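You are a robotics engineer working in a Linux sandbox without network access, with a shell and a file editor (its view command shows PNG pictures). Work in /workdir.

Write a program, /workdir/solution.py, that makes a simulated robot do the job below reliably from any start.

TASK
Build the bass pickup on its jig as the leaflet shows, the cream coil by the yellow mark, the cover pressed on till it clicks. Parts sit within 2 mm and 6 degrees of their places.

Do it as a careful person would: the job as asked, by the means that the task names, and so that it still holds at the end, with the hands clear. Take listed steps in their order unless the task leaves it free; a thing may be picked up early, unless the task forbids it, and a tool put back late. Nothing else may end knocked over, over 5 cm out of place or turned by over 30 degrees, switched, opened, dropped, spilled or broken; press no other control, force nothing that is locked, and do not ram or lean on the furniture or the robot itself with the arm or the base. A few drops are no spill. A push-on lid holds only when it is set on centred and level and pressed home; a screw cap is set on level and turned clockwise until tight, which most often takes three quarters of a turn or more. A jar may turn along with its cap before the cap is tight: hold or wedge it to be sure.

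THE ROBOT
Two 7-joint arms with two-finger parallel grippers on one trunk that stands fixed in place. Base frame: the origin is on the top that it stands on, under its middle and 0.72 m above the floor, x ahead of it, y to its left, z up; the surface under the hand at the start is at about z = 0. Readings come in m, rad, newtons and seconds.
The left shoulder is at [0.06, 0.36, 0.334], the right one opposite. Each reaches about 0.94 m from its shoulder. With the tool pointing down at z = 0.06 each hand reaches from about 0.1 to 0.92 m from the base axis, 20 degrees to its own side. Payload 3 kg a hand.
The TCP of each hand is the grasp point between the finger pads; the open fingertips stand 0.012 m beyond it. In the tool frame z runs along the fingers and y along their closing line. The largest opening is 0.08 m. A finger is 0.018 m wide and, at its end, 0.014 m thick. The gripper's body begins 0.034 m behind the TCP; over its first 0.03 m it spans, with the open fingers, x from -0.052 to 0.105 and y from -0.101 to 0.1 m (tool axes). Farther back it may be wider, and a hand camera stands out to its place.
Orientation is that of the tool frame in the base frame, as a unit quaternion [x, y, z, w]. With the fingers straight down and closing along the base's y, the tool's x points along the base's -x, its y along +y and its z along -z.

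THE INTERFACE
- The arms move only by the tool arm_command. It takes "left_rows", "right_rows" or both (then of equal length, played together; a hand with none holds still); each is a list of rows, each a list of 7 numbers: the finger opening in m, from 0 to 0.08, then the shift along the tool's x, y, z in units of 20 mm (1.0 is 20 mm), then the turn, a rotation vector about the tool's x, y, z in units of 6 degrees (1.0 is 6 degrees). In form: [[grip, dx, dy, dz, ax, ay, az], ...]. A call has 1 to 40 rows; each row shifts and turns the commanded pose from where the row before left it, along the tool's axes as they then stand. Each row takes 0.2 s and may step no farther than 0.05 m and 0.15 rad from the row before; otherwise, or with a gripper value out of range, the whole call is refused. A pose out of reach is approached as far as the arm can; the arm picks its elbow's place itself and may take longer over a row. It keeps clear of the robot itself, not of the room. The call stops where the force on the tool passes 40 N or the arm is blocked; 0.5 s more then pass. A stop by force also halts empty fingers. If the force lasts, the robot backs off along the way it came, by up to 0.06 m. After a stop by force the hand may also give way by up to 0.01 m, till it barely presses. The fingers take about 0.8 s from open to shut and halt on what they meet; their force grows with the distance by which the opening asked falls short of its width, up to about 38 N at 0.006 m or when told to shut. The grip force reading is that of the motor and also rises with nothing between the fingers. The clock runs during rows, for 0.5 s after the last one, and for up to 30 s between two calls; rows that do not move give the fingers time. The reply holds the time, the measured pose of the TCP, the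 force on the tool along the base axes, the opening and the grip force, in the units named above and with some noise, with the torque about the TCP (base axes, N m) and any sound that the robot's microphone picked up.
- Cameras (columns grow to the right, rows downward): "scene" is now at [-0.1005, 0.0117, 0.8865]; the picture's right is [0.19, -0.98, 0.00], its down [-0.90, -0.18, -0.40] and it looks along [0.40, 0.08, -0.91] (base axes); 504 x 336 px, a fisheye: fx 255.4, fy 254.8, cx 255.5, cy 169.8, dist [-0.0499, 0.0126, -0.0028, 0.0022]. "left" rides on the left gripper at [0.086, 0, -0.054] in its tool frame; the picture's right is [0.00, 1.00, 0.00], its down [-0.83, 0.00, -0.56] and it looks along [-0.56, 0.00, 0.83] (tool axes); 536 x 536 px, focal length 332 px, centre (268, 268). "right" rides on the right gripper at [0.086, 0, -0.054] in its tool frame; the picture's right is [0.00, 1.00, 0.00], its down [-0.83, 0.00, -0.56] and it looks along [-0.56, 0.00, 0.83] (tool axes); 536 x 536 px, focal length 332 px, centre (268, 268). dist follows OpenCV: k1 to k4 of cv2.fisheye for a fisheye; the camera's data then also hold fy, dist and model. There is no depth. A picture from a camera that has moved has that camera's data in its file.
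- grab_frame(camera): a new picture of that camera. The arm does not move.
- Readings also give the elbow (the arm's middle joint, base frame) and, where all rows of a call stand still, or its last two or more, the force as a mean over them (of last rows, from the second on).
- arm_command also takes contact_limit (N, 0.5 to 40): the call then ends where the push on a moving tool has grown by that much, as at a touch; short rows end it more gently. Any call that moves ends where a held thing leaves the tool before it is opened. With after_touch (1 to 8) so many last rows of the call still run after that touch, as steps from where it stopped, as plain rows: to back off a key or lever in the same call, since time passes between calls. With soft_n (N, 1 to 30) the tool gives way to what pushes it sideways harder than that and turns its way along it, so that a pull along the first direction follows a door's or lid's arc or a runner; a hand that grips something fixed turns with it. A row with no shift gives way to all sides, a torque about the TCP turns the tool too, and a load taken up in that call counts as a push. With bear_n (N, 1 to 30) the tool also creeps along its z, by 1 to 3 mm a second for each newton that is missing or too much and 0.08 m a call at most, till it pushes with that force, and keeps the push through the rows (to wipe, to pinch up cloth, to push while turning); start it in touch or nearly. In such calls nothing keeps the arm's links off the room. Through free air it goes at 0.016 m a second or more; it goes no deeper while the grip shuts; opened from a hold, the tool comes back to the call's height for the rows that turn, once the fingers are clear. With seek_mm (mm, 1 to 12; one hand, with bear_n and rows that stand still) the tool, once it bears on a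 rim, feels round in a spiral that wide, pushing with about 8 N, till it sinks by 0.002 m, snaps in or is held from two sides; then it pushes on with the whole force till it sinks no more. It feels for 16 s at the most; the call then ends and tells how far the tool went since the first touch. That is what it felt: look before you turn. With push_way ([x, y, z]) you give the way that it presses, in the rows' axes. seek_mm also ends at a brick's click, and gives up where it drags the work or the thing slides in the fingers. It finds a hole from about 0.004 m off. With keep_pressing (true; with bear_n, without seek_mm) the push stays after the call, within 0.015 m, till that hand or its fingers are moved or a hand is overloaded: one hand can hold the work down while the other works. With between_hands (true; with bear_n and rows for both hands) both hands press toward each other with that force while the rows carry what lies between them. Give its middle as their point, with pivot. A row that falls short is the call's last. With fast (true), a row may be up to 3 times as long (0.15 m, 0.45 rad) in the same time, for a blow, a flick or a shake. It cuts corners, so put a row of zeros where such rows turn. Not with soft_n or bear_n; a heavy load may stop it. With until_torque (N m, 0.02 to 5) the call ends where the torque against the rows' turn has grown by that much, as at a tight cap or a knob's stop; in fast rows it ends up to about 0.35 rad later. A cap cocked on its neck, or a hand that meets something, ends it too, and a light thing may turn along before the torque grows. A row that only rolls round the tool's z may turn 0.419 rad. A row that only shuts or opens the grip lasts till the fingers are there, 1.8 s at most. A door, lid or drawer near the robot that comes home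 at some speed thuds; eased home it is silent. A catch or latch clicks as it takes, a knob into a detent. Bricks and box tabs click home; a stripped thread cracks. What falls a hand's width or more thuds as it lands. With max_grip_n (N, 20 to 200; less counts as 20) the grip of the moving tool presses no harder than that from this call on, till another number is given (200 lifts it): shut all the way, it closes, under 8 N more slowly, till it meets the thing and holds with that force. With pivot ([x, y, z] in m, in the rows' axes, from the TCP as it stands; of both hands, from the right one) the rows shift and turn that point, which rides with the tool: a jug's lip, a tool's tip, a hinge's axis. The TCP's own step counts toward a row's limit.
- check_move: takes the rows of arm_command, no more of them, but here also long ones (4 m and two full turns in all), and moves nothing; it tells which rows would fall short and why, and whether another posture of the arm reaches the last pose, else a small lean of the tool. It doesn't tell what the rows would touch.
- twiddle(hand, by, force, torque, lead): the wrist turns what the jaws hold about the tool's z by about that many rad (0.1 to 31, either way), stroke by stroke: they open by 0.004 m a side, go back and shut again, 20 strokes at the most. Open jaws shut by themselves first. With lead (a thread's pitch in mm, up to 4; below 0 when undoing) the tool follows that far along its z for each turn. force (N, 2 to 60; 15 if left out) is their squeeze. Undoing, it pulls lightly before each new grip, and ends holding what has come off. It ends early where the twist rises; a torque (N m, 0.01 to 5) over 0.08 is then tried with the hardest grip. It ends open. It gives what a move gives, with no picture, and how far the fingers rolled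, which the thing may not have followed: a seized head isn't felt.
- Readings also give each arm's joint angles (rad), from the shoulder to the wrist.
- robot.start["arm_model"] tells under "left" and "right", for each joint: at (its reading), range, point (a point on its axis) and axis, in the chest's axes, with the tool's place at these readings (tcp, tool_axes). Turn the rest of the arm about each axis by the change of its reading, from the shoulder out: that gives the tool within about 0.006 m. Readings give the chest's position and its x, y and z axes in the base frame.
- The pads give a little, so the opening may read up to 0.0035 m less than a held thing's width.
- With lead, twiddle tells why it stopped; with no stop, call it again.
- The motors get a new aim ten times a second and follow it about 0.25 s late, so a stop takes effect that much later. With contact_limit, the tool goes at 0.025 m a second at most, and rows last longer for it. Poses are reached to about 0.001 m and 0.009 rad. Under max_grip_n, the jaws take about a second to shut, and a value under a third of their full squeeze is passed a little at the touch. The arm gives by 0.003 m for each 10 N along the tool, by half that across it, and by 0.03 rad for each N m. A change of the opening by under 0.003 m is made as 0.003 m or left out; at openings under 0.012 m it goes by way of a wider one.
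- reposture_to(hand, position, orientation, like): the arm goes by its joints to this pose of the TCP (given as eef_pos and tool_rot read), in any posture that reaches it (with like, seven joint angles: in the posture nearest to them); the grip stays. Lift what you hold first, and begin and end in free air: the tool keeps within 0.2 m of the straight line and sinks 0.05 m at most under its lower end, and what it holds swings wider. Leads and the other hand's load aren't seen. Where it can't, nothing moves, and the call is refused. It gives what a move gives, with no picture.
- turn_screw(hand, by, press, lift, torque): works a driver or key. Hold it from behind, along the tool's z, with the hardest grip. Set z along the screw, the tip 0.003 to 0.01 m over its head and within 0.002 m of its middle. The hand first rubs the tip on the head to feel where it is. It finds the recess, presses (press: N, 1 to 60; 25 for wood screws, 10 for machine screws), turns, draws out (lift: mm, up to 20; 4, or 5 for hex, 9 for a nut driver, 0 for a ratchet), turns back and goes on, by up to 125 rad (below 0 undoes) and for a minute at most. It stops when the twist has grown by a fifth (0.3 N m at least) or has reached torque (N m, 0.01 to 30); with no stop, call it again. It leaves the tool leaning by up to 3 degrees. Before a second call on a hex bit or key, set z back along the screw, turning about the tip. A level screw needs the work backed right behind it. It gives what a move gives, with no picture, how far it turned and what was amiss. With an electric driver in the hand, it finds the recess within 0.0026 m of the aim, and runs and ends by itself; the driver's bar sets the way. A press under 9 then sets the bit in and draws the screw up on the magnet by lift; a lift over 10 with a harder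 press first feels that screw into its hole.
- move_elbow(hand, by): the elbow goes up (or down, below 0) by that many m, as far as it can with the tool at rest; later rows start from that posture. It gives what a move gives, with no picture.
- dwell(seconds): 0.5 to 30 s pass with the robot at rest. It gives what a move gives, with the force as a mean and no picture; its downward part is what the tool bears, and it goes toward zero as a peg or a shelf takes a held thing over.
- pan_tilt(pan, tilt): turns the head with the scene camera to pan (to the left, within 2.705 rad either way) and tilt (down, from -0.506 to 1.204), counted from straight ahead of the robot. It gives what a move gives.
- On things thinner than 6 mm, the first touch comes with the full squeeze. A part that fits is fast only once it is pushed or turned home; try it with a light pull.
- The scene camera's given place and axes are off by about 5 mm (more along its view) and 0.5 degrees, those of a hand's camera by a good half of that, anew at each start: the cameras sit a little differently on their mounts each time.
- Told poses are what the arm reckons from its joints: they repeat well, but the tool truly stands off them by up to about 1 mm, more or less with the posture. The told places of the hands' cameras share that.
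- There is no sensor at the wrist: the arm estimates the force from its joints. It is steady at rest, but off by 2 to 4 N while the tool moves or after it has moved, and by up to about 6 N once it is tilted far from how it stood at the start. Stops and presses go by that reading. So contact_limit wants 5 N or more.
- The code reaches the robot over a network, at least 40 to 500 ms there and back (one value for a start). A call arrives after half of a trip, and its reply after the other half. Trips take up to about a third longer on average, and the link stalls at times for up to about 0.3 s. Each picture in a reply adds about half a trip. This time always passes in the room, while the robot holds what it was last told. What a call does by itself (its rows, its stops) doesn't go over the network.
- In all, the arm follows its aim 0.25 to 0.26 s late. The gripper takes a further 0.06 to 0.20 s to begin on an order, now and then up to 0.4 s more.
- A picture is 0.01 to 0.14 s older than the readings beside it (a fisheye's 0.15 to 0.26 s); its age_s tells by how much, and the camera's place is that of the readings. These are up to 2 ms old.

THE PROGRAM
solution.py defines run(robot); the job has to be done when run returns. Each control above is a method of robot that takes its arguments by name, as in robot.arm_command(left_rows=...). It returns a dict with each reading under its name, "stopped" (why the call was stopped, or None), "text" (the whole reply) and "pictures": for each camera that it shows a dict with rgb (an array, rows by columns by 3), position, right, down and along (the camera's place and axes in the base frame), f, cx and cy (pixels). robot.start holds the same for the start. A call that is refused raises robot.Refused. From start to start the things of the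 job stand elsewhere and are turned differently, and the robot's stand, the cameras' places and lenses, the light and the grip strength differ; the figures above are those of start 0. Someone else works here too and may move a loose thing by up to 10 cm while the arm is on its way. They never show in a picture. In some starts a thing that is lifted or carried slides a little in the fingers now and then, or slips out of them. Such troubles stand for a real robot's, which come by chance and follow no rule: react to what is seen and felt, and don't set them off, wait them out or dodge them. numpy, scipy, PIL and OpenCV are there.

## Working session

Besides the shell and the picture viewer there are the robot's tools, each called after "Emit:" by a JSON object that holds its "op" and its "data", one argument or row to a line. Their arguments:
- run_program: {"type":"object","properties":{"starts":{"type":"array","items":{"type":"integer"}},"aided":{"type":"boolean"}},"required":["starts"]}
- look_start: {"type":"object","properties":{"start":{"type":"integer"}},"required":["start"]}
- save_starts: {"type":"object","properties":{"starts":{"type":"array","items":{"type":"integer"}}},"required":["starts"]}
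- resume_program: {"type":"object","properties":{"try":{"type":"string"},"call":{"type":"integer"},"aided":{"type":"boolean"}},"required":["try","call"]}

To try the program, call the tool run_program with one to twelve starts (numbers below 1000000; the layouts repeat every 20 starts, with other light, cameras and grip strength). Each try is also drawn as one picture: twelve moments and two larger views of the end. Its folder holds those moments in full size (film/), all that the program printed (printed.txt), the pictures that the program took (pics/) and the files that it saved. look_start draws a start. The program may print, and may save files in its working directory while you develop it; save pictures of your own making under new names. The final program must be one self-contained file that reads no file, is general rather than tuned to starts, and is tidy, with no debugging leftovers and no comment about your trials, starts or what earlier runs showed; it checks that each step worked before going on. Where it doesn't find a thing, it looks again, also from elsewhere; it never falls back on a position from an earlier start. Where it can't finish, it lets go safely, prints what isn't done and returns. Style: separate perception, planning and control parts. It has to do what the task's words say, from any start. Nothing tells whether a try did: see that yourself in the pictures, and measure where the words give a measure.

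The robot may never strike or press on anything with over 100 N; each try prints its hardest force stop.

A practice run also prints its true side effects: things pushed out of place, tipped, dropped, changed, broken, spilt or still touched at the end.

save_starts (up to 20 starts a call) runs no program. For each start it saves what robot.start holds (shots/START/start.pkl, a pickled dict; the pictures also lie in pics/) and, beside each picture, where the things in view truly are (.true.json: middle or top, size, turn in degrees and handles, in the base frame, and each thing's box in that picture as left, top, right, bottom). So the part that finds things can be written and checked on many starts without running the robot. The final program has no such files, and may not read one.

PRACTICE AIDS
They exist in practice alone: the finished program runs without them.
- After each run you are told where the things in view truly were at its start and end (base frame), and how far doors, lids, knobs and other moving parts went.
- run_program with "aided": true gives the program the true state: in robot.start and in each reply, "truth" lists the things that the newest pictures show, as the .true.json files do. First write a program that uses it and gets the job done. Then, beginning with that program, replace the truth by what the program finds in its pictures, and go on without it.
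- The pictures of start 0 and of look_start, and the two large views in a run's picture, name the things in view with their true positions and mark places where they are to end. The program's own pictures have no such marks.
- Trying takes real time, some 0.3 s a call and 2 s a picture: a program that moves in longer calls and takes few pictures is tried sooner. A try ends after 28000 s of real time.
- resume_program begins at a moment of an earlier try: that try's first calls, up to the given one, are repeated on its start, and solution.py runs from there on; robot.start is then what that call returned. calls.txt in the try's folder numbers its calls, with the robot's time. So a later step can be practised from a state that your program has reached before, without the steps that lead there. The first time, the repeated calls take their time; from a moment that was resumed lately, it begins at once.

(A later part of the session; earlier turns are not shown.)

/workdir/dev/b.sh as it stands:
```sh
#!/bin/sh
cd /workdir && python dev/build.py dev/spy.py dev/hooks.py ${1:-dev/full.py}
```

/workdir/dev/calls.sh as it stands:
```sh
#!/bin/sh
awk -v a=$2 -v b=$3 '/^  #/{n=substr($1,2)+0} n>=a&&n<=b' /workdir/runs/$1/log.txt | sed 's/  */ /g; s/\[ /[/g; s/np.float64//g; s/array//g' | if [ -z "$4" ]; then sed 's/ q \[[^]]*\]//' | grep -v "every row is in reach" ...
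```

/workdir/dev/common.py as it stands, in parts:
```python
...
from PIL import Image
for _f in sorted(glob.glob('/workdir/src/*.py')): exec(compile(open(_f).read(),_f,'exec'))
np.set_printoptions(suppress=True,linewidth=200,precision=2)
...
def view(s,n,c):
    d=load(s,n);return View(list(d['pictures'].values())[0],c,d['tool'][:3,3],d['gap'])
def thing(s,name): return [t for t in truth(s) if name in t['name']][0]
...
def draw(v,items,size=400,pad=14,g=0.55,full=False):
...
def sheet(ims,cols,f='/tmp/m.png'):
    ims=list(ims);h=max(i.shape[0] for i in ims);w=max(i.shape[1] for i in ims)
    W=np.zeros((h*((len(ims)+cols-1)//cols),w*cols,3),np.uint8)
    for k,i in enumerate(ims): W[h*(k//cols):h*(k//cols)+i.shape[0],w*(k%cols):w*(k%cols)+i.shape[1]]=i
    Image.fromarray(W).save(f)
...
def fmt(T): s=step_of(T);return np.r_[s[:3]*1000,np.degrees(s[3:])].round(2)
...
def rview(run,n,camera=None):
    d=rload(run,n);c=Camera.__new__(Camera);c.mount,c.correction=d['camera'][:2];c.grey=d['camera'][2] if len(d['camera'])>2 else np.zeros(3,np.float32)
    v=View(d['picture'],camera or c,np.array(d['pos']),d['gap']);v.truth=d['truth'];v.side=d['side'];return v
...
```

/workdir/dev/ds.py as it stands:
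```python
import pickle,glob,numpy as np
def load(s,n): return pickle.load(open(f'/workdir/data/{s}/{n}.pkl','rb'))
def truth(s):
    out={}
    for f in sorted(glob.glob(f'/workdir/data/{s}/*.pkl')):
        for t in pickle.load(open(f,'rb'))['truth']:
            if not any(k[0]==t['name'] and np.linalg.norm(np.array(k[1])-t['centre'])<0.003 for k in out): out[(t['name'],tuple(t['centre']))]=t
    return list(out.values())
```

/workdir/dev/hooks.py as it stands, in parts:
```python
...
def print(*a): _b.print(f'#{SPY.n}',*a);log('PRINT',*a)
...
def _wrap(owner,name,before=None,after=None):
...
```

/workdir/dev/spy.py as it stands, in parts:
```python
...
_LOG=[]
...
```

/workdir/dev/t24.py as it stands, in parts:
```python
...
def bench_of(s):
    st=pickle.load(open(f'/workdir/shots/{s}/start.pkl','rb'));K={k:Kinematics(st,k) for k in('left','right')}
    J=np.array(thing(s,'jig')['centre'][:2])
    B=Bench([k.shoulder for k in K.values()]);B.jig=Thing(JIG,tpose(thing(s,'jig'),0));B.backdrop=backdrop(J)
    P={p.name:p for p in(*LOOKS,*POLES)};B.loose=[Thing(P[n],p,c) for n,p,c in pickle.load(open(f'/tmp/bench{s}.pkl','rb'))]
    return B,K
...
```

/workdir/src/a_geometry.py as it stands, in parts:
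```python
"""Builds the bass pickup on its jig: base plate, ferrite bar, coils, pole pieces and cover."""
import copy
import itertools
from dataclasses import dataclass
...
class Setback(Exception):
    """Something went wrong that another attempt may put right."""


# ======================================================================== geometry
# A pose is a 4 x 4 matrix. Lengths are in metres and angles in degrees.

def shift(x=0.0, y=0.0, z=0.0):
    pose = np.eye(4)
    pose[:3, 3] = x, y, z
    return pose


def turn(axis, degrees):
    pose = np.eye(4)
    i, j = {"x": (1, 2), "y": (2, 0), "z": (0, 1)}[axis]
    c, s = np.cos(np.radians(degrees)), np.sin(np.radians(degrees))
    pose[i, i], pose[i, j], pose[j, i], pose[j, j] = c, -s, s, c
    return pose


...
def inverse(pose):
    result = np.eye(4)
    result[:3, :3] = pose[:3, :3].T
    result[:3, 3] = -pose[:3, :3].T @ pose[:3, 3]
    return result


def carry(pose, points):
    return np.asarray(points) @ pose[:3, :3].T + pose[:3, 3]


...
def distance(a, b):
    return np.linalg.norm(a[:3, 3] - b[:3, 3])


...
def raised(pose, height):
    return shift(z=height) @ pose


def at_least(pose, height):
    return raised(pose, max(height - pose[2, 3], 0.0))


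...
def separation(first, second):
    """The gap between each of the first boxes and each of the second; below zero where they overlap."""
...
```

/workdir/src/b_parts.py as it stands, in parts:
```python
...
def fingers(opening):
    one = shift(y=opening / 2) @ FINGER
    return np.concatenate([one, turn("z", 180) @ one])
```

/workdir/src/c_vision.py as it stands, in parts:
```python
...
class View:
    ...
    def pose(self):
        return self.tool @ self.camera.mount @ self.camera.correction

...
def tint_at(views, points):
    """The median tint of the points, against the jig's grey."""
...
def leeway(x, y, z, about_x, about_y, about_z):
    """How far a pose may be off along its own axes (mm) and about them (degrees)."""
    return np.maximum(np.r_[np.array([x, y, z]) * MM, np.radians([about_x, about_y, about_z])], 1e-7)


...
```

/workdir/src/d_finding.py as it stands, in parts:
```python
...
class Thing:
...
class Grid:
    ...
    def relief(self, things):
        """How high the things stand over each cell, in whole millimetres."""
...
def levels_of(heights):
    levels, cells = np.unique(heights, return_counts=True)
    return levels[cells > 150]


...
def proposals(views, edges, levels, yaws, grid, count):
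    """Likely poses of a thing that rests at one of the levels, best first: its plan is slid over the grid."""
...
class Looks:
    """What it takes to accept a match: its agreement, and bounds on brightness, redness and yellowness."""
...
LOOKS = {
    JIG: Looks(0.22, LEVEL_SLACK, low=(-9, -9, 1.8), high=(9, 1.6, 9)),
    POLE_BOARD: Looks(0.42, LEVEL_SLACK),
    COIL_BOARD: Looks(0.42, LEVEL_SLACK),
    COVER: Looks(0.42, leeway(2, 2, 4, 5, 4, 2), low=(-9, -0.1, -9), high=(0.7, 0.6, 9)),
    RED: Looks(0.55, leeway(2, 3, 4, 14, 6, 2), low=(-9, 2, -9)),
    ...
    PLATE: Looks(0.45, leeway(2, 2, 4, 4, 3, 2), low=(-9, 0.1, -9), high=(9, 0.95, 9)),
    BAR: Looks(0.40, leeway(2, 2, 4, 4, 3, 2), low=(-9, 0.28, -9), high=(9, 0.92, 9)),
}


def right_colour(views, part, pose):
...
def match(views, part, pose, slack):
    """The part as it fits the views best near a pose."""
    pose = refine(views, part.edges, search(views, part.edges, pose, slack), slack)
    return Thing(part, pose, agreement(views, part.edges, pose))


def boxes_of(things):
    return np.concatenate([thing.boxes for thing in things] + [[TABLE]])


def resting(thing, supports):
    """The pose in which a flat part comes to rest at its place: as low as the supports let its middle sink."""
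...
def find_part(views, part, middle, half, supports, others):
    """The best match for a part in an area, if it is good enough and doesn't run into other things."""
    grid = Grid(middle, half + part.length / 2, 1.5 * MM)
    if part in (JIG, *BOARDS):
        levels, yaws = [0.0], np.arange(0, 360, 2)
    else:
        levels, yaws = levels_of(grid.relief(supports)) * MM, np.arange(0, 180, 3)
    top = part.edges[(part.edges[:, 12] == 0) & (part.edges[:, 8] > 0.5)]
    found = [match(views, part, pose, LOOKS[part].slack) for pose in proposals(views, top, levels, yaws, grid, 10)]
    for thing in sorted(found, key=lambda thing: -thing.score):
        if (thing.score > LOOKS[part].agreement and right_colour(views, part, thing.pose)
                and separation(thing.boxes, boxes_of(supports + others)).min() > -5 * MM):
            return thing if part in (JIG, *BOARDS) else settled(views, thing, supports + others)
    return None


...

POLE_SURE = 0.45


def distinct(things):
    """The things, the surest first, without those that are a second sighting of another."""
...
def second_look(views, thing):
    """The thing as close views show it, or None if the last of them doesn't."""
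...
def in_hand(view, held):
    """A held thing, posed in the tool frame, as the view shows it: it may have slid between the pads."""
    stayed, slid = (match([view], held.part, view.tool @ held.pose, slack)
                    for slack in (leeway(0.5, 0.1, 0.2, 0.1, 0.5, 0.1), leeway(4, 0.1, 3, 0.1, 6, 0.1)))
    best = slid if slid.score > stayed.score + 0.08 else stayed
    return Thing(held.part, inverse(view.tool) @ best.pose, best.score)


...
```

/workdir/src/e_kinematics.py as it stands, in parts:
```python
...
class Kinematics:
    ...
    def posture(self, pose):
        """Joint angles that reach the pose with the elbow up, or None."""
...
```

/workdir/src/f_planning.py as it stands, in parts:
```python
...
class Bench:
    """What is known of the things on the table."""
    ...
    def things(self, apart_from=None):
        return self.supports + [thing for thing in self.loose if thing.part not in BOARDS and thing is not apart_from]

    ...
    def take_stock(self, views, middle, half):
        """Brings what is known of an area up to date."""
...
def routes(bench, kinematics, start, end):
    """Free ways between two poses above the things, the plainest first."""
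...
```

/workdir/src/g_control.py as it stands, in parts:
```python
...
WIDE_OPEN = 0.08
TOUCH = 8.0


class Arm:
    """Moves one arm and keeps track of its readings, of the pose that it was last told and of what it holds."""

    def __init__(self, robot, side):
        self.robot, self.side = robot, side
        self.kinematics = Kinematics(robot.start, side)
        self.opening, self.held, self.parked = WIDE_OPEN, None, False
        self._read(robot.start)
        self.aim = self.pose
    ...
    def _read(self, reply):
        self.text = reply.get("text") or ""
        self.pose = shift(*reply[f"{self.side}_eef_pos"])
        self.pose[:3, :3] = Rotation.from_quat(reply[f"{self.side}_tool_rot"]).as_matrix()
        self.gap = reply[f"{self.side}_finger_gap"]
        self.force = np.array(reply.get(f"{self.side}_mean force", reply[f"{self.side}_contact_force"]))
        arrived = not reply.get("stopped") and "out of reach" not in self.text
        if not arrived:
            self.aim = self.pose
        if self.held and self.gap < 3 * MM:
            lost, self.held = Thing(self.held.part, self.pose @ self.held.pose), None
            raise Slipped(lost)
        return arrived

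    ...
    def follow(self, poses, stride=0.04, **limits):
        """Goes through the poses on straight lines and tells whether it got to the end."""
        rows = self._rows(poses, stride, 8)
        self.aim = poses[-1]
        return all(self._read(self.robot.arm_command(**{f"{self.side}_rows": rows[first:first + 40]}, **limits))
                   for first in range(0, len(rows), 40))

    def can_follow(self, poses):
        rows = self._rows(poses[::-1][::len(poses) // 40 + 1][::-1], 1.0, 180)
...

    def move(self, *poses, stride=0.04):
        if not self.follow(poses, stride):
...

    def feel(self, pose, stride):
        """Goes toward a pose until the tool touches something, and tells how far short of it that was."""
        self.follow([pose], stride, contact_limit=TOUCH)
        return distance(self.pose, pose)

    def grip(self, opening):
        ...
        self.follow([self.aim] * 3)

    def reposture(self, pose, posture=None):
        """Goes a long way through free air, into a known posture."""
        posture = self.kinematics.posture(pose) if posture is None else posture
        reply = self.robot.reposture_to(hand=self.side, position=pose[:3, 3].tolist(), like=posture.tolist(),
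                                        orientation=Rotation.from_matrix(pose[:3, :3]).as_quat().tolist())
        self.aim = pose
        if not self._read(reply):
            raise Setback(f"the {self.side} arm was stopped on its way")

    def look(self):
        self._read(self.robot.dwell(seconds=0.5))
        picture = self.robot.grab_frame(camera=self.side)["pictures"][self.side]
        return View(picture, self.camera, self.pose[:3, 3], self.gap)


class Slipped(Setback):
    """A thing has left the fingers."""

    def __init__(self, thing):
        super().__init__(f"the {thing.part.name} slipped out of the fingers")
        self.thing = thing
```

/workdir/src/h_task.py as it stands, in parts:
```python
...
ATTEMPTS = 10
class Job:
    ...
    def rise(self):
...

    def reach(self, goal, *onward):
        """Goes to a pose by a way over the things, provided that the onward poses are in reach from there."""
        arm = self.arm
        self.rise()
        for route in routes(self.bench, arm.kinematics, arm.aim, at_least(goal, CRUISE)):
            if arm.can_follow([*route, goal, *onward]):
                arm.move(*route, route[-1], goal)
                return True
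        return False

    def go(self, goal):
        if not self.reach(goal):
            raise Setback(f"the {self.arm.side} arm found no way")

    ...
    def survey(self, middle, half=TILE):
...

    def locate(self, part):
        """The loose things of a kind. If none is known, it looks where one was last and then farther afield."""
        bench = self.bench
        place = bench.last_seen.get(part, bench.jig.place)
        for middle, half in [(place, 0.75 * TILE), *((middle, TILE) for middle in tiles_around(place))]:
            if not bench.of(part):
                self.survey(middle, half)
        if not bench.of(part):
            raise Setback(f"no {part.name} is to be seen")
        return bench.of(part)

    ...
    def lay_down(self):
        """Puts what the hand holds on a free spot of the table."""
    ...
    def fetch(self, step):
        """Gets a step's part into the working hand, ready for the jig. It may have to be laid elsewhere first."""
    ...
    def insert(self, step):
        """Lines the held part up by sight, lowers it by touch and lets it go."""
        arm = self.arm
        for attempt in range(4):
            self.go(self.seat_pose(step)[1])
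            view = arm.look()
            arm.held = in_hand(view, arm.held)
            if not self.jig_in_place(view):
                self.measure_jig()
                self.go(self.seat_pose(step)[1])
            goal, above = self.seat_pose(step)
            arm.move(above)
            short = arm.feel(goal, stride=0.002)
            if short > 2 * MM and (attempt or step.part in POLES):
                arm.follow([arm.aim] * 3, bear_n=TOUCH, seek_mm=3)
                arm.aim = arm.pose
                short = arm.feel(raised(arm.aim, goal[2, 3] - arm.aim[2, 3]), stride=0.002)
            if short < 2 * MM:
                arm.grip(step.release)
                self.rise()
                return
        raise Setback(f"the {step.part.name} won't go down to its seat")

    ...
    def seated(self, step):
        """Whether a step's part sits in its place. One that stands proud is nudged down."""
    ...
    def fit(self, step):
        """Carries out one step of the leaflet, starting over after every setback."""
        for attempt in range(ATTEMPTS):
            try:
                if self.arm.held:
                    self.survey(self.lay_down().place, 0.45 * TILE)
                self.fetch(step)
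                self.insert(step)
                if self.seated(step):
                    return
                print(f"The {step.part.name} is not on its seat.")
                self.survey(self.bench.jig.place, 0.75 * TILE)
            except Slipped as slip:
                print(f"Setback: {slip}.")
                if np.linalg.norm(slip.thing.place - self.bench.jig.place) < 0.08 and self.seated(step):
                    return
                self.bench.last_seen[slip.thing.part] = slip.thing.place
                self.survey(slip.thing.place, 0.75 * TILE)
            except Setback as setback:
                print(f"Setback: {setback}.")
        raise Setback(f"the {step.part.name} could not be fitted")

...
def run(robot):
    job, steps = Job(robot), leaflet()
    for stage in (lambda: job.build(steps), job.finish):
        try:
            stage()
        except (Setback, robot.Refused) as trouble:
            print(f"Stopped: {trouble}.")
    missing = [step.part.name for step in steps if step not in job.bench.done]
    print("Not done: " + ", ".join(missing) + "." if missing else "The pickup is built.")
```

View /tmp/m.png

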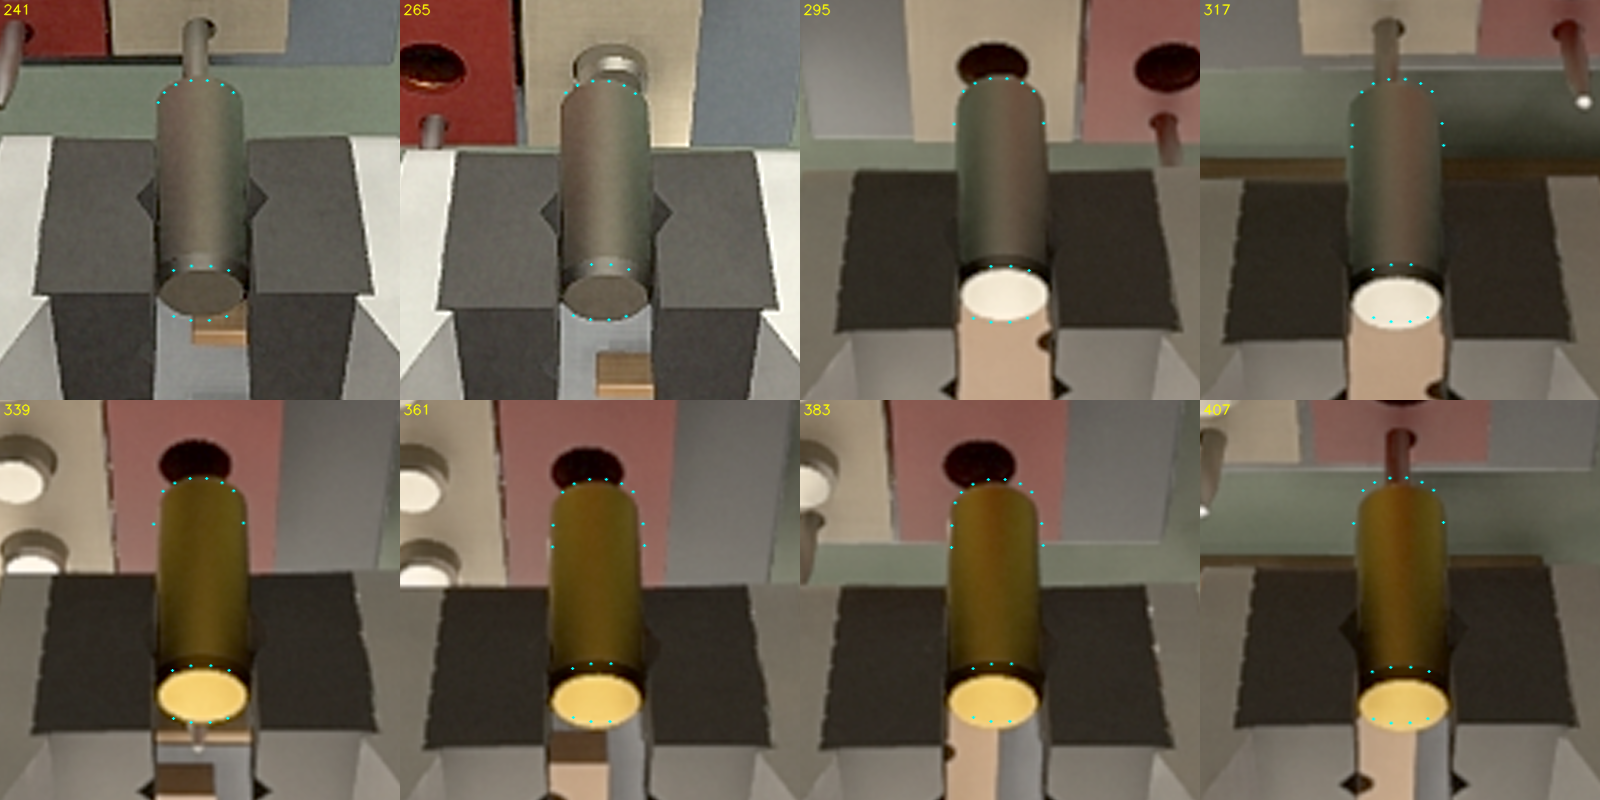

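```bash
cd /workdir && dev/calls.sh 012_start0 250 440 q | grep -v "every row\|PIC" | sed 's/F \[[^]]*\] gap [0-9.]* [0-9.]*//' | cut -c1-170 | head -90
```

```text
 #250 arm_c r t=431.3 [400.5 -41.2 167.3]  q [0.1, 0.13, 0.69, 2.39, -0.31, 0.83, -0.55] 
 #254 arm_c r t=435.0 [399.9 39.5 167.7]  q [0.23, 0.32, 0.69, 2.16, -0.41, 0.94, -0.38] 
 #258 arm_c r t=440.6 [359.4 -0.8 167.3]  q [0.24, 0.12, 0.6, 2.4, 0.12, 0.79, 0.75] 
 #262 arm_c r t=446.3 [399.9 119.8 167.5]  q [0.36, 0.52, 0.69, 1.9, -0.5, 1.08, -0.27] 
 #266 arm_c r t=451.9 [439.5 39.4 167.5]  q [-0.1, 0.36, 0.92, 2.27, -0.78, 0.64, -1.73] 
 #270 arm_c r t=459.4 [320. -161.1 167.6]  q [-0.19, -0.49, 1.03, 2.84, 0.39, 0.76, -1.13] 
STOCK pole b[270, -166, 0]t0s0.69 coil b[311, 284, 0]t0s0.67 cover[305, -258, 8]t0s0.59 red co[394, 197, 8]t0s0.81 cream [364, 311, 8]t0s0.76 silver[190, -200, 5]t90s1.25
SURVEY (([0.16, 0.5 ]), ([0.16, 0.17]))
 #274 arm_c r t=477.5 [279.1 378.8 166.8]  q [0.77, 0.97, 0.78, 1.32, -0.88, 1.0, -2.22] 
 #278 arm_c r t=488.6 [300.3 -1.3 167.3]  q [-0.96, -0.01, 1.89, 2.52, 0.26, 0.76, 0.74] 
 #279 arm_c r t=493.7 [280.4 379.9 167.5]  q [-1.44, -1.0, 2.4, 1.2, 0.89, 1.15, 1.65] 
 #282 check right hand would fall short: row 19, 20, 21, 22, 23, 24 (row 19: the arm would meet the other arm; short by 0.002 m and 0.122 rad; another posture of 
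 #283 check right hand would fall short: row 21, 22, 23, 24, 25, 26 (row 21: the arm would meet the other arm; short by 0.0 m and 0.052 rad; another posture of th
 #285 arm_c r t=505.1 [286.9 225.8 167.4]  q [0.39, 0.8, 1.04, 1.76, -0.92, 1.24, -0.59] 
 #286 arm_c r t=506.9 [280. 339. 167.]  q [0.78, 1.05, 0.9, 1.18, -0.93, 1.42, -0.68] 
STOCK pole b[270, -166, 0]t0s0.69 coil b[311, 284, 0]t0s0.67 cover[305, -258, 8]t0s0.59 red co[394, 197, 8]t0s0.81 cream [364, 311, 8]t0s0.76 silver[190, -200, 5]t90s1.25
SURVEY (([0.4, 0.5]), ([0.16, 0.17]))
 #290 arm_c r t=518.5 [359.4 378.5 167.1]  q [0.62, 1.19, 1.05, 1.14, -1.15, 1.16, -2.29] 
 #294 arm_c r t=529.4 [299.9 -1.2 167.5]  q [-0.48, -0.0, 1.42, 2.53, 0.26, 0.75, 0.74] 
 #295 arm_c r t=534.0 [320. 378.8 167.9]  q [-1.51, -1.06, 2.37, 1.09, 0.92, 1.22, 1.62] 
 #299 arm_c r t=537.8 [400.7 339.2 167.3]  q [-1.61, -1.06, 2.34, 1.1, 0.94, 1.25, 1.5] 
 #303 arm_c r t=548.8 [299.4 -0.4 168.1]  q [-0.69, 0.6, 1.65, 2.59, -1.15, 0.86, -1.3] 
 #304 arm_c r t=553.1 [439.7 339.5 167. ]  q [0.48, 1.21, 1.1, 1.16, -1.18, 1.16, -2.4] 
STOCK pole b[270, -166, 0]t0s0.69 coil b[311, 284, 0]t0s0.67 cover[305, -258, 8]t0s0.59 red co[394, 197, 8]t0s0.81 cream [364, 311, 8]t0s0.76 silver[190, -200, 5]t90s1.25
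SURVEY (([0.16, -0.25]), ([0.16, 0.17]))
 #308 arm_c r t=568.0 [290.5 -126.7 122. ]  q [-1.31, 0.38, 1.89, 2.9, -0.8, 0.51, 0.47] 
 #309 repos r t=572.0 [384.7 -360.2 120.3]  q [-0.01, -0.17, 0.02, 2.96, 0.0, 0.35, -0.0] 
 #310 repos r t=575.3 [353.7 -784.8 226. ]  q [0.43, -0.19, -1.44, 2.5, 0.03, 0.39, -0.03] 
 #311 repos l t=578.6 [384.9 359.9 119.5]  q [0.02, -0.17, -0.02, 2.96, -0.02, 0.35, 0.02] 
 #312 repos l t=580.9 [289.9 124.9 120.1]  q [0.78, -0.16, 0.02, 2.95, 0.0, 0.36, -0.08] 
 #314 arm_c l t=584.0 [199.6 -169.5 164.7]  q [1.04, 0.34, 0.29, 2.06, -0.17, 0.97, -0.13] 
 #318 arm_c l t=589.6 [199.9 -210.7 164.4]  q [1.16, 0.37, 0.13, 2.02, 0.21, 0.82, 1.14] 
 #322 arm_c l t=595.2 [119.9 -129.5 164.9]  q [1.11, 0.2, 0.35, 2.26, -0.11, 0.9, -0.03] 
 #326 arm_c l t=600.8 [280. -250. 164.9]  q [0.92, 0.51, 0.37, 1.86, -0.53, 0.81, -1.52] 
 #330 arm_c l t=607.7 [280.1 -289.9 164.7]  q [1.16, 0.72, 0.09, 1.41, 0.04, 1.21, 0.43] 
 #334 arm_c l t=615.3 [40. -130.7 164.1]  q [1.3, 0.2, 0.31, 2.26, -0.06, 0.9, 0.09] 
STOCK pole b[270, -166, 0]t0s0.69 coil b[311, 284, 0]t0s0.67 cover[305, -258, 8]t0s0.55 red co[394, 197, 8]t0s0.81 cream [364, 311, 8]t0s0.76 silver[191, -201, 5]t90s1.37
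SURVEY (([0.4 , -0.25]), ([0.16, 0.17]))
 #337 check left hand would fall short: row 1, 2, 3, 4, 5, 6, 7, 8, 9, 10 (row 1: the arm would meet the other arm; short by 0.037 m and 0.0 rad; another posture 
 #338 check left hand would fall short: row 2, 3, 4, 5, 6, 7, 8, 9, 10, 11 (row 2: the arm would meet the other arm; short by 0.037 m and 0.0 rad; another posture
 #339 check left hand would fall short: row 1, 2, 3, 4, 5, 6, 7, 8, 9, 10 (row 1: the arm would meet the other arm; short by 0.037 m and 0.0 rad; another posture 
 #341 arm_c l t=630.4 [400. -210.7 165.5]  q [0.99, 0.64, 0.09, 1.55, -0.17, 1.14, -0.42] 
 #345 arm_c l t=634.8 [399.9 -250.7 164.8]  q [1.03, 0.77, 0.02, 1.31, 0.04, 1.26, 0.25] 
 #349 arm_c l t=640.4 [399.6 -251. 165.3]  q [0.97, 0.69, 0.18, 1.49, -0.36, 1.07, -1.06] 
 #353 arm_c l t=647.3 [400.1 -330.2 165.2]  q [0.61, 0.92, 0.69, 1.36, -0.56, 0.87, -3.35] 
 #357 arm_c l t=655.3 [320. -90.1 165.1]  q [0.87, 0.26, 0.2, 2.17, -0.19, 0.92, -0.36] 
 #361 arm_c l t=660.1 [360. -330. 164.5]  q [1.06, 0.92, 0.24, 1.1, -0.4, 1.25, -0.99] 
STOCK pole b[270, -166, 0]t0s0.69 coil b[311, 284, 0]t0s0.67 cover[305, -258, 8]t0s0.60 red co[394, 197, 8]t0s0.81 cream [364, 311, 8]t0s0.76 silver[191, -201, 5]t90s1.37
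SURVEY (([0.16, -0.5 ]), ([0.16, 0.17]))
 #365 arm_c l t=674.2 [279.9 -380.4 164.7]  q [0.92, 0.88, 0.53, 1.34, -0.65, 0.9, -2.3] 
 #369 arm_c l t=685.0 [300.3 -0.5 164.9]  q [0.07, 0.02, 0.87, 2.52, 0.23, 0.74, 0.77] 
 #370 arm_c l t=689.4 [280.7 -380. 164.4]  q [1.08, 0.86, 0.24, 1.25, 0.0, 0.95, 2.01] 
 #374 arm_c l t=697.4 [281.2 -340.7 165.3]  q [0.98, 0.91, 0.52, 1.19, -0.61, 1.29, -0.79] 
STOCK pole b[270, -166, 0]t0s0.69 coil b[311, 284, 0]t0s0.67 cover[305, -258, 8]t0s0.60 red co[394, 197, 8]t0s0.81 cream [364, 311, 8]t0s0.76 silver[191, -201, 5]t90s1.37
SURVEY (([0.4, -0.5]), ([0.16, 0.17]))
 #378 arm_c l t=708.0 [360.9 -380.8 164.9]  q [0.76, 1.05, 0.74, 1.14, -0.84, 1.03, -2.38] 
 #382 arm_c l t=719.1 [301.8 -1. 165.4]  q [-0.95, -0.04, 1.9, 2.52, 0.3, 0.76, 0.71] 
 #383 arm_c l t=723.4 [321.5 -381.5 164.8]  q [-1.54, -1.05, 2.42, 1.08, 0.88, 1.19, 1.64] 
 #387 arm_c l t=727.3 [401.3 -341.3 165.7]  q [-1.64, -1.05, 2.4, 1.09, 0.9, 1.23, 1.52] 
 #391 arm_c l t=735.9 [401.6 -301.5 165.5]  q [-1.58, -0.97, 2.46, 1.19, 0.37, 1.2, -1.4] 
 #395 arm_c l t=741.5 [442. -341.4 165.5]  q [-1.66, -1.0, 2.52, 1.18, 0.56, 0.93, -3.08] 
STOCK pole b[270, -166, 0]t0s0.69 coil b[311, 284, 0]t0s0.67 cover[305, -258, 8]t0s0.60 red co[394, 197, 8]t0s0.81 cream [364, 311, 8]t0s0.76 silver[191, -201, 5]t90s1.37
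PRINT Setback: no ferrite bar is to be seen.
SURVEY (([0.2738, 0.2225]), ([0.12 , 0.1275]))
PRINT Setback: the left arm found no way.
SURVEY (([0.2738, 0.2225]), ([0.12 , 0.1275]))
PRINT Setback: the left arm found no way.
SURVEY (([0.2738, 0.2225]), ([0.12 , 0.1275]))
PRINT Setback: the left arm found no way.
SURVEY (([0.2738, 0.2225]), ([0.12 , 0.1275]))
PRINT Setback: the left arm found no way.
SURVEY (([0.2738, 0.2225]), ([0.12 , 0.1275]))
PRINT Setback: the left arm found no way.
SURVEY (([0.2738, 0.2225]), ([0.12 , 0.1275]))
PRINT Setback: the left arm found no way.
SURVEY (([0.2738, 0.2225]), ([0.12 , 0.1275]))
PRINT Setback: the left arm found no way.
SURVEY (([0.2738, 0.2225]), ([0.12 , 0.1275]))
PRINT Setback: the left arm found no way.
PRINT Stopped: the ferrite bar could not be fitted.
 #398 arm_c l t=752.2 [442. -341.4 165.5]  q [-1.66, -1.0, 2.52, 1.18, 0.55, 0.93, -3.08] 
PRINT Not done: ferrite bar, cream coil, red coil, silver pole piece, silver pole piece, silver pole piece, silver pole piece, gold pole piece, gold pole piece, gold pole
cpu 134.879480782 calls 398
```

```bash
cd /workdir && dev/calls.sh 012_start0 1 96 | grep -v "arm_c\|repos" | cut -c1-600; grep STOCK runs/012_start0/log.txt | head -2
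```

```text
 #6 PIC left
 #10 PIC left
 #14 PIC left
 #18 PIC left
 #22 PIC left
JIG left jig [289.6 69.9 0.4] s0.51 err [-0.4 -0.1 -0.1] yaw -0.2 tilt 0.0/0 [0.3 0.18 -2.3 -0.12 -0.26 0.05]
SURVEY (([0.2896, -0.1701]),)
 #26 PIC left
 #30 PIC left
 #34 PIC left
 #38 PIC left
 #42 PIC left
 #46 PIC left
STOCK pole b[269, -165, 0]t0s0.64 cover[305, -258, 8]t0s0.59 silver[271, -47, 19]t0s1.45 silver[331, -69, 19]t0s1.29 silver[190, -200, 5]t90s1.25 silver[231, -255, 19]t0s0.95 gold p[216, -51, 19]t0s1.09 gold p[201, -140, 11]t0s1.08 gold p[292, -138, 19]t0s1.00
SURVEY (([0.2896, 0.3099]),)
 #56 PIC right
 #60 PIC right
 #64 PIC right
 #68 PIC right
JIG right jig [290.2 69.8 0.5] s0.51 err [0.2 -0.2 -0. ] yaw -0.0 tilt 0.0/0 [-0.43 -0.63 -5.19 -0.13 0.15 -0.03]
 #72 PIC right
 #76 PIC right
 #80 PIC right
 #84 PIC right
 #88 PIC right
 #92 PIC right
STOCK pole b[269, -165, 0]t0s0.64 coil b[311, 285, 0]t0s0.52 cover[305, -258, 8]t0s0.59 red co[394, 195, 8]t0s0.74 base p[268, 338, 16]t0s0.66 ferrit[273, 223, 17]t1s0.66 silver[271, -47, 19]t0s1.45 silver[331, -69, 19]t0s1.29 silver[190, -200, 5]t90s1.25 silv
===== base plate [0. 0. 20.]
GRASP right base plate [267.8 338. 16.2] s0.66 err [-0.2 -1. 0.2] yaw -0.3 tilt 0.2/0 to the jig cost 0.7 open 62.0 pitch 0 hold [-9. 0. 12.] head 93
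 #96 PIC right
SECOND True 0.7 [-0.29 -0.07 -0.16 -0. -0. 0.01] err [-0.1 -1.3 0. ] yaw -0.3 tilt 0.2/0
STOCK pole b[269, -165, 0]t0s0.64 cover[305, -258, 8]t0s0.59 silver[271, -47, 19]t0s1.45 silver[331, -69, 19]t0s1.29 silver[190, -200, 5]t90s1.25 silver[231, -255, 19]t0s0.95 gold p[216, -51, 19]t0s1.09 gold p[201, -140, 11]t0s1.08 gold p[292, -138, 19]t0s1.00 gold p[352, -108, 11]t0s0.86
STOCK pole b[269, -165, 0]t0s0.64 coil b[311, 285, 0]t0s0.52 cover[305, -258, 8]t0s0.59 red co[394, 195, 8]t0s0.74 base p[268, 338, 16]t0s0.66 ferrit[273, 223, 17]t1s0.66 silver[271, -47, 19]t0s1.45 silver[331, -69, 19]t0s1.29 silver[190, -200, 5]t90s1.25 silver[231, -255, 19]t0s0.95 gold p[216, -51, 19]t0s1.09 gold p[201, -140, 11]t0s1.08 gold p[292, -138, 19]t0s1.00 gold p[352, -108, 11]t0s0.86
```

```bash
cd /workdir && cat > dev/t26.py <<'EOF'
from common import *
run='012_start0'
views=[rview(run,n) for n in (72,76,80,84,88,92)]
b=Bench([[0.06,0.36,0],[0.06,-0.36,0]]);b.jig=Thing(JIG,shift(.2902,.0698,.0005)@turn('z',-90))
_s=settled
def settled(views,thing,supports):
    r=thing
    for _ in range(2):
        p=resting(r,supports);r=match(views,thing.part,p,leeway(1,1,.05,.1,.1,1));print('  ',thing.part.name,fmt(thing.pose),round(thing.score,2),'rest',fmt(p),fmt(r.pose),round(r.score,2))
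    return _s(views,thing,supports)
b.take_stock(views,np.array([.2896,.3099]),TILE)
for t in b.loose: print(t.part.name,fmt(t.pose),t.score)
t=match(views,CREAM,shift(.364,.311,.008)@turn('z',-9),LOOKS[CREAM].slack);print(fmt(t.pose),t.score,tint_at(views,carry(t.pose,CREAM.spots)),separation(t.boxes,boxes_of(b.things())).min())
bar=b.of(BAR)[0]
v2=[rview(run,n) for n in (122,125)]
s=second_look(v2,bar)
sheet([draw(v,[(BAR.edges,s.pose)],400,pad=8,g=0.5) for v in views+v2],4)
EOF
cd dev && python t26.py
```

```text
coil board [310.52 284.97  -0.     0.    -0.    92.74] 0.5206229206066355
red coil [394.04 195.42   8.07   0.01   0.01  74.3 ] 0.7362786657370357
base plate [267.83 337.98  16.18  -0.18  -0.16  92.7 ] 0.6586081409858124
ferrite bar [273.28 223.23  16.73  -0.31   0.82  92.71] 0.6583230779332133
[364.36 310.46   8.29  -0.49   0.13  -8.92] 0.7810921388121526 [0.74 0.57 0.78] -0.006015897585509775
```

View /tmp/m.png

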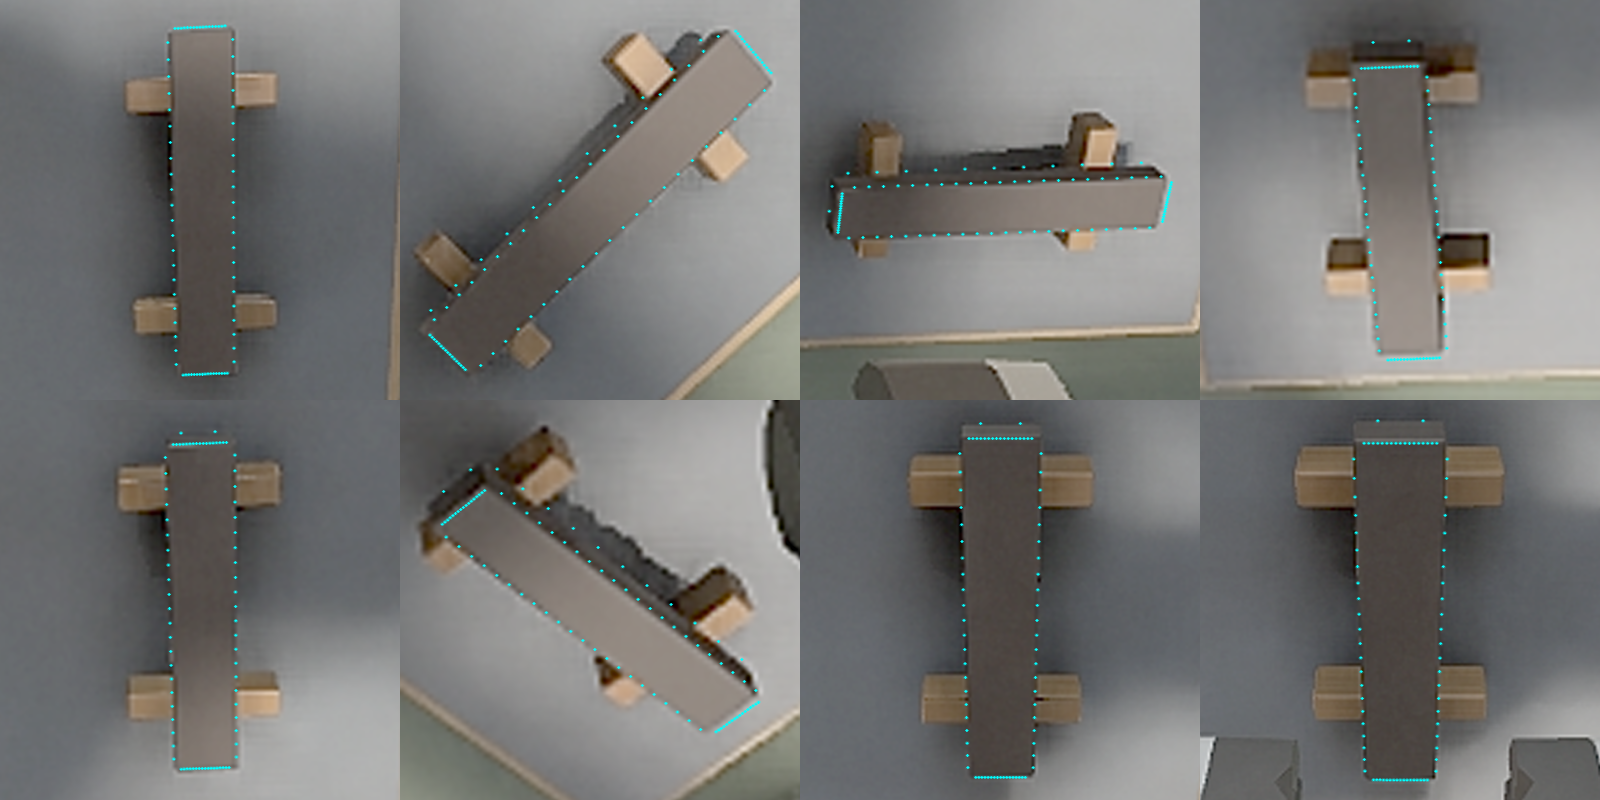

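```bash
cd /workdir && cat > /tmp/ed.py <<'EOF'
import sys
def sub(f,a,b,n=1):
    p='/workdir/'+f if '/' in f else [x for x in __import__('glob').glob('/workdir/src/*.py') if x.split('/')[-1].startswith(f)][0]
    s=open(p).read()
    assert s.count(a)>=1,(f,'missing',a[:60])
    assert n==0 or s.count(a)==n,(f,s.count(a),a[:60])
    open(p,'w').write(s.replace(a,b))
EOF
cp /tmp/ed.py dev/ed.py; cd dev; python - <<'EOF'
from ed import sub
sub('d','''    if part in (JIG, *BOARDS):
        levels, yaws = [0.0], np.arange(0, 360, 2)
    else:
        levels, yaws = levels_of(grid.relief(supports)) * MM, np.arange(0, 180, 3)
    top = part.edges[(part.edges[:, 12] == 0) & (part.edges[:, 8] > 0.5)]
    found = [match(views, part, pose, LOOKS[part].slack) for pose in proposals(views, top, levels, yaws, grid, 10)]
''','''    top = part.edges[(part.edges[:, 12] == 0) & (part.edges[:, 8] > 0.5)]
    if part in (JIG, *BOARDS):
        poses = [pose @ turn("z", way) for pose in proposals(views, top, [0.0], range(0, 360, 2), grid, 6) for way in (0, 180)]
    else:
        poses = proposals(views, top, levels_of(grid.relief(supports)) * MM, range(0, 180, 3), grid, 10)
    found = [match(views, part, pose, LOOKS[part].slack) for pose in poses]
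''')
sub('d','''    stayed, slid = (match([view], held.part, view.tool @ held.pose, slack)
                    for slack in (leeway(0.5, 0.1, 0.2, 0.1, 0.5, 0.1), leeway(4, 0.1, 3, 0.1, 6, 0.1)))
''','''    if held.part in POLES:
        slacks = leeway(0.02, 0.02, 0.5, 0, 0, 0), leeway(0.02, 0.02, 5, 0, 0, 0)
    else:
        slacks = leeway(0.5, 0.1, 0.2, 0.1, 0.5, 0.1), leeway(4, 0.1, 4, 0.1, 6, 0.1)
    stayed, slid = (match([view], held.part, view.tool @ held.pose, slack) for slack in slacks)
''')
sub('d','''

POLE_SURE = 0.45
''','')
sub('d','''    BAR: Looks(0.40, leeway(2, 2, 4, 4, 3, 2), low=(-9, 0.28, -9), high=(9, 0.92, 9)),
}
''','''    BAR: Looks(0.40, leeway(2, 2, 4, 4, 3, 2), low=(-9, 0.28, -9), high=(9, 0.92, 9)),
}
POLE_SURE = 0.45
''')
# control
sub('g','''

class Slipped(Setback):
    """A thing has left the fingers."""

    def __init__(self, thing):
        super().__init__(f"the {thing.part.name} slipped out of the fingers")
        self.thing = thing
''','')
sub('g','''TOUCH = 8.0

''','''TOUCH = 8.0


class Slipped(Setback):
    """A thing has left the fingers."""

    def __init__(self, thing):
        super().__init__(f"the {thing.part.name} slipped out of the fingers")
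        self.thing = thing

''')
sub('g','''        self.gap = reply[f"{self.side}_finger_gap"]
''','''        self.gap, self.joints = reply[f"{self.side}_finger_gap"], reply[f"{self.side}_joint angles"]
''')
sub('g','''        self.follow([pose], stride, contact_limit=TOUCH)
        return distance(self.pose, pose)
''','''        return 0.0 if self.follow([pose], stride, contact_limit=TOUCH) else distance(self.pose, pose)
''')
sub('g','''    def look(self):
        self._read(self.robot.dwell(seconds=0.5))
''','''    def untwist(self):
        """Unwinds the shoulder, which long turns of the hand can wind up."""
        high = at_least(self.aim, 0.15)
        if abs(self.joints[2]) > 1.25 and self.kinematics.posture(high) is not None:
            self.move(high)
            with contextlib.suppress(self.robot.Refused):
                self.reposture(high)

    def look(self):
        """Takes a view with the arm at rest. Further moves count from where it has come to rest."""
        self._read(self.robot.dwell(seconds=0.5))
        self.aim = self.pose
''')
sub('a','import copy\n','import contextlib\nimport copy\n')
sub('h','''        self.rise()
        for route in routes(self.bench, arm.kinematics, arm.aim, at_least(goal, CRUISE)):
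            if arm.can_follow([*route, goal, *onward]):
                arm.move(*route, route[-1], goal)
''','''        self.rise()
        arm.untwist()
        for route in routes(self.bench, arm.kinematics, arm.aim, at_least(goal, CRUISE)):
            if arm.can_follow([*route, goal, *onward]):
                *legs, last = (route[first:first + 20] for first in range(0, len(route), 20))
                for leg in legs:
                    arm.move(*leg)
                    arm.untwist()
                arm.move(*last, last[-1], goal)
''')
sub('h','''                arm.grip(step.release)
                self.rise()
''','''                arm.let_go(step.release)
                self.rise()
''')
sub('g','''    def reposture(self''','''    def let_go(self, opening):
        """Opens and eases off upward. A slight sway then frees a part that clings to one finger."""
        self.grip(opening)
        clear = raised(self.aim, 0.01)
        self.move(clear, *(clear @ shift(y=y * MM) for y in (1, 0, -1, 0)), stride=0.002)

    def reposture(self''')
s=open('/workdir/src/h_task.py').read()
a=s.index('        for attempt in range(ATTEMPTS):');b=s.index('        raise Setback(f"the {step.part.name} could not be fitted")')
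s=s[:a]+'''        released = None
        for _ in range(ATTEMPTS):
            try:
                if self.arm.held:
                    released = self.lay_down()
                if released:
                    if np.linalg.norm(released.place - self.bench.jig.place) < 0.08 and self.seated(step):
                        return
                    print(f"The {step.part.name} is not on its seat.")
                    self.bench.last_seen[released.part] = released.place
                    self.survey(released.place, 0.75 * TILE)
                    released = None
                self.fetch(step)
                self.insert(step)
                released = Thing(step.part, self.bench.jig.pose @ step.seat)
            except Setback as setback:
                print(f"Setback: {setback}.")
                if isinstance(setback, Slipped):
                    released = setback.thing
'''+s[b:]
open('/workdir/src/h_task.py','w').write(s)
sub('h','raise Setback(f"no {part.name} is to be seen")','raise Impasse(f"no {part.name} is to be seen anywhere")')
sub('h','raise Setback(f"the {step.part.name} could not be fitted")','raise Impasse(f"the {step.part.name} could not be fitted")')
sub('h','except (Setback, robot.Refused) as trouble','except (Setback, Impasse, robot.Refused) as trouble')
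sub('a','''may put right."""
''','''may put right."""


class Impasse(Exception):
    """The job can't go on."""
''')
EOF
cat >> hooks.py <<'EOF'
def _e(r,s,reply):
    if hasattr(s,'aim') and _LOG and _LOG[-1].startswith(f'  #{SPY.n} '): _LOG[-1]+=' e '+str(np.r_[(s.pose[:3,3]-s.aim[:3,3])*1000,fmt(inverse(s.aim)@s.pose)[3:]].round(1).tolist())
_wrap(Arm,'_read',after=_e)
EOF
cd .. && sed -n '/def find_poles/,/def distinct/p' src/d_finding.py | tail -6; dev/b.sh; cat dev/t24.py; cat dev/t22.py
```

```text
            pose = refine(views, part.edges, pose, slack, reaches=(2, 1.5))
            found.append(Thing(part, pose, score + agreement(views, part.edges, pose)))
    return distinct(thing for thing in found if thing.score > POLE_SURE)


def distinct(things):
from t18 import *
def bench_of(s):
    st=pickle.load(open(f'/workdir/shots/{s}/start.pkl','rb'));K={k:Kinematics(st,k) for k in('left','right')}
    J=np.array(thing(s,'jig')['centre'][:2])
    B=Bench([k.shoulder for k in K.values()]);B.jig=Thing(JIG,tpose(thing(s,'jig'),0));B.backdrop=backdrop(J)
    P={p.name:p for p in(*LOOKS,*POLES)};B.loose=[Thing(P[n],p,c) for n,p,c in pickle.load(open(f'/tmp/bench{s}.pkl','rb'))]
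    return B,K
if __name__=='__main__':
  for s in (17,16):
    B,K=bench_of(s);k=K['left']
    t=B.of(COVER)[0] if s==17 else [t for t in B.loose if t.lying][0]
    if s==17: B.loose=B.of(COVER,*BOARDS)
    print(t.pose)
    G=list(flat_grasps(t,.008) if s==17 else lying_grasps(t));G.sort(key=lambda g:-elbow_room(B,k,g.tool()));ob=B.obstacles(t)
    for g in G[:6]: print(g.pitch,round(heading_of(g.tool())),(g.hold[:3,3]*1000).round(),round(elbow_room(B,k,g.tool())*1000,1),(separation(g.tool()@HAND,ob).min(1)*1000).round(),(separation(g.tool()@fingers(g.width+.004),ob).min()*1000).round(1),k.posture(g.tool()),round(elbow_room(B,k,at_least(g.tool(.03),CRUISE))*1000,1))
from t18 import *
import common
for s in range(20):
    st=pickle.load(open(f'/workdir/shots/{s}/start.pkl','rb'));K={k:Kinematics(st,k) for k in('left','right')}
    J=np.array(thing(s,'jig')['centre'][:2]);cr,cl=greycam(s,'right'),greycam(s,'left')
    B=Bench([k.shoulder for k in K.values()]);B.jig=Thing(JIG,tpose(thing(s,'jig'),0));B.backdrop=backdrop(J)
    f=f'/tmp/bench{s}.pkl';P={p.name:p for p in(*LOOKS,*POLES)}
    try: B.loose=[Thing(P[n],p,c) for n,p,c in pickle.load(open(f,'rb'))]
    except FileNotFoundError:
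        B.take_stock([view(s,n,cl) for n in('p0','p1','p3','p4','p5')],J-[0,.24],TILE);B.take_stock([view(s,n,cr) for n in('c0','c1','c2')],J+[0,.24],TILE)
        pickle.dump([(t.part.name,t.pose,t.score) for t in B.loose],open(f,'wb'))
    out=[len(B.loose)];cur='right';t0=time.time()
    for step in leaflet():
        for aside in(False,True):
            G={k:next(grasps(B,K[k],B.of(step.part),step,aside),None) for k in K};G={k:g for k,g in G.items() if g}
            if G: break
        if not G: out.append('NONE'+str((B.of(step.part)[0].place*1000).round()));B.forget(B.of(step.part)[0]);B.done.append(step);continue
        cur=min(G,key=lambda k:G[k].cost+2*(k!=cur));g=G[cur]
        out.append(f"{cur[0]}{g.cost:.0f}"+({TO_JIG:'',TO_TABLE:'T',TO_OTHER_HAND:'H'}[g.onward])+(f"(p{g.pitch},a{np.linalg.norm(g.hold[:2,3])*1000:.0f},o{(g.opening-g.width)*1000:.0f})" if g.cost>2.5 else ''))
        B.forget(g.thing);B.done.append(step)
    print(s,*out,round(time.time()-t0),flush=True)
```

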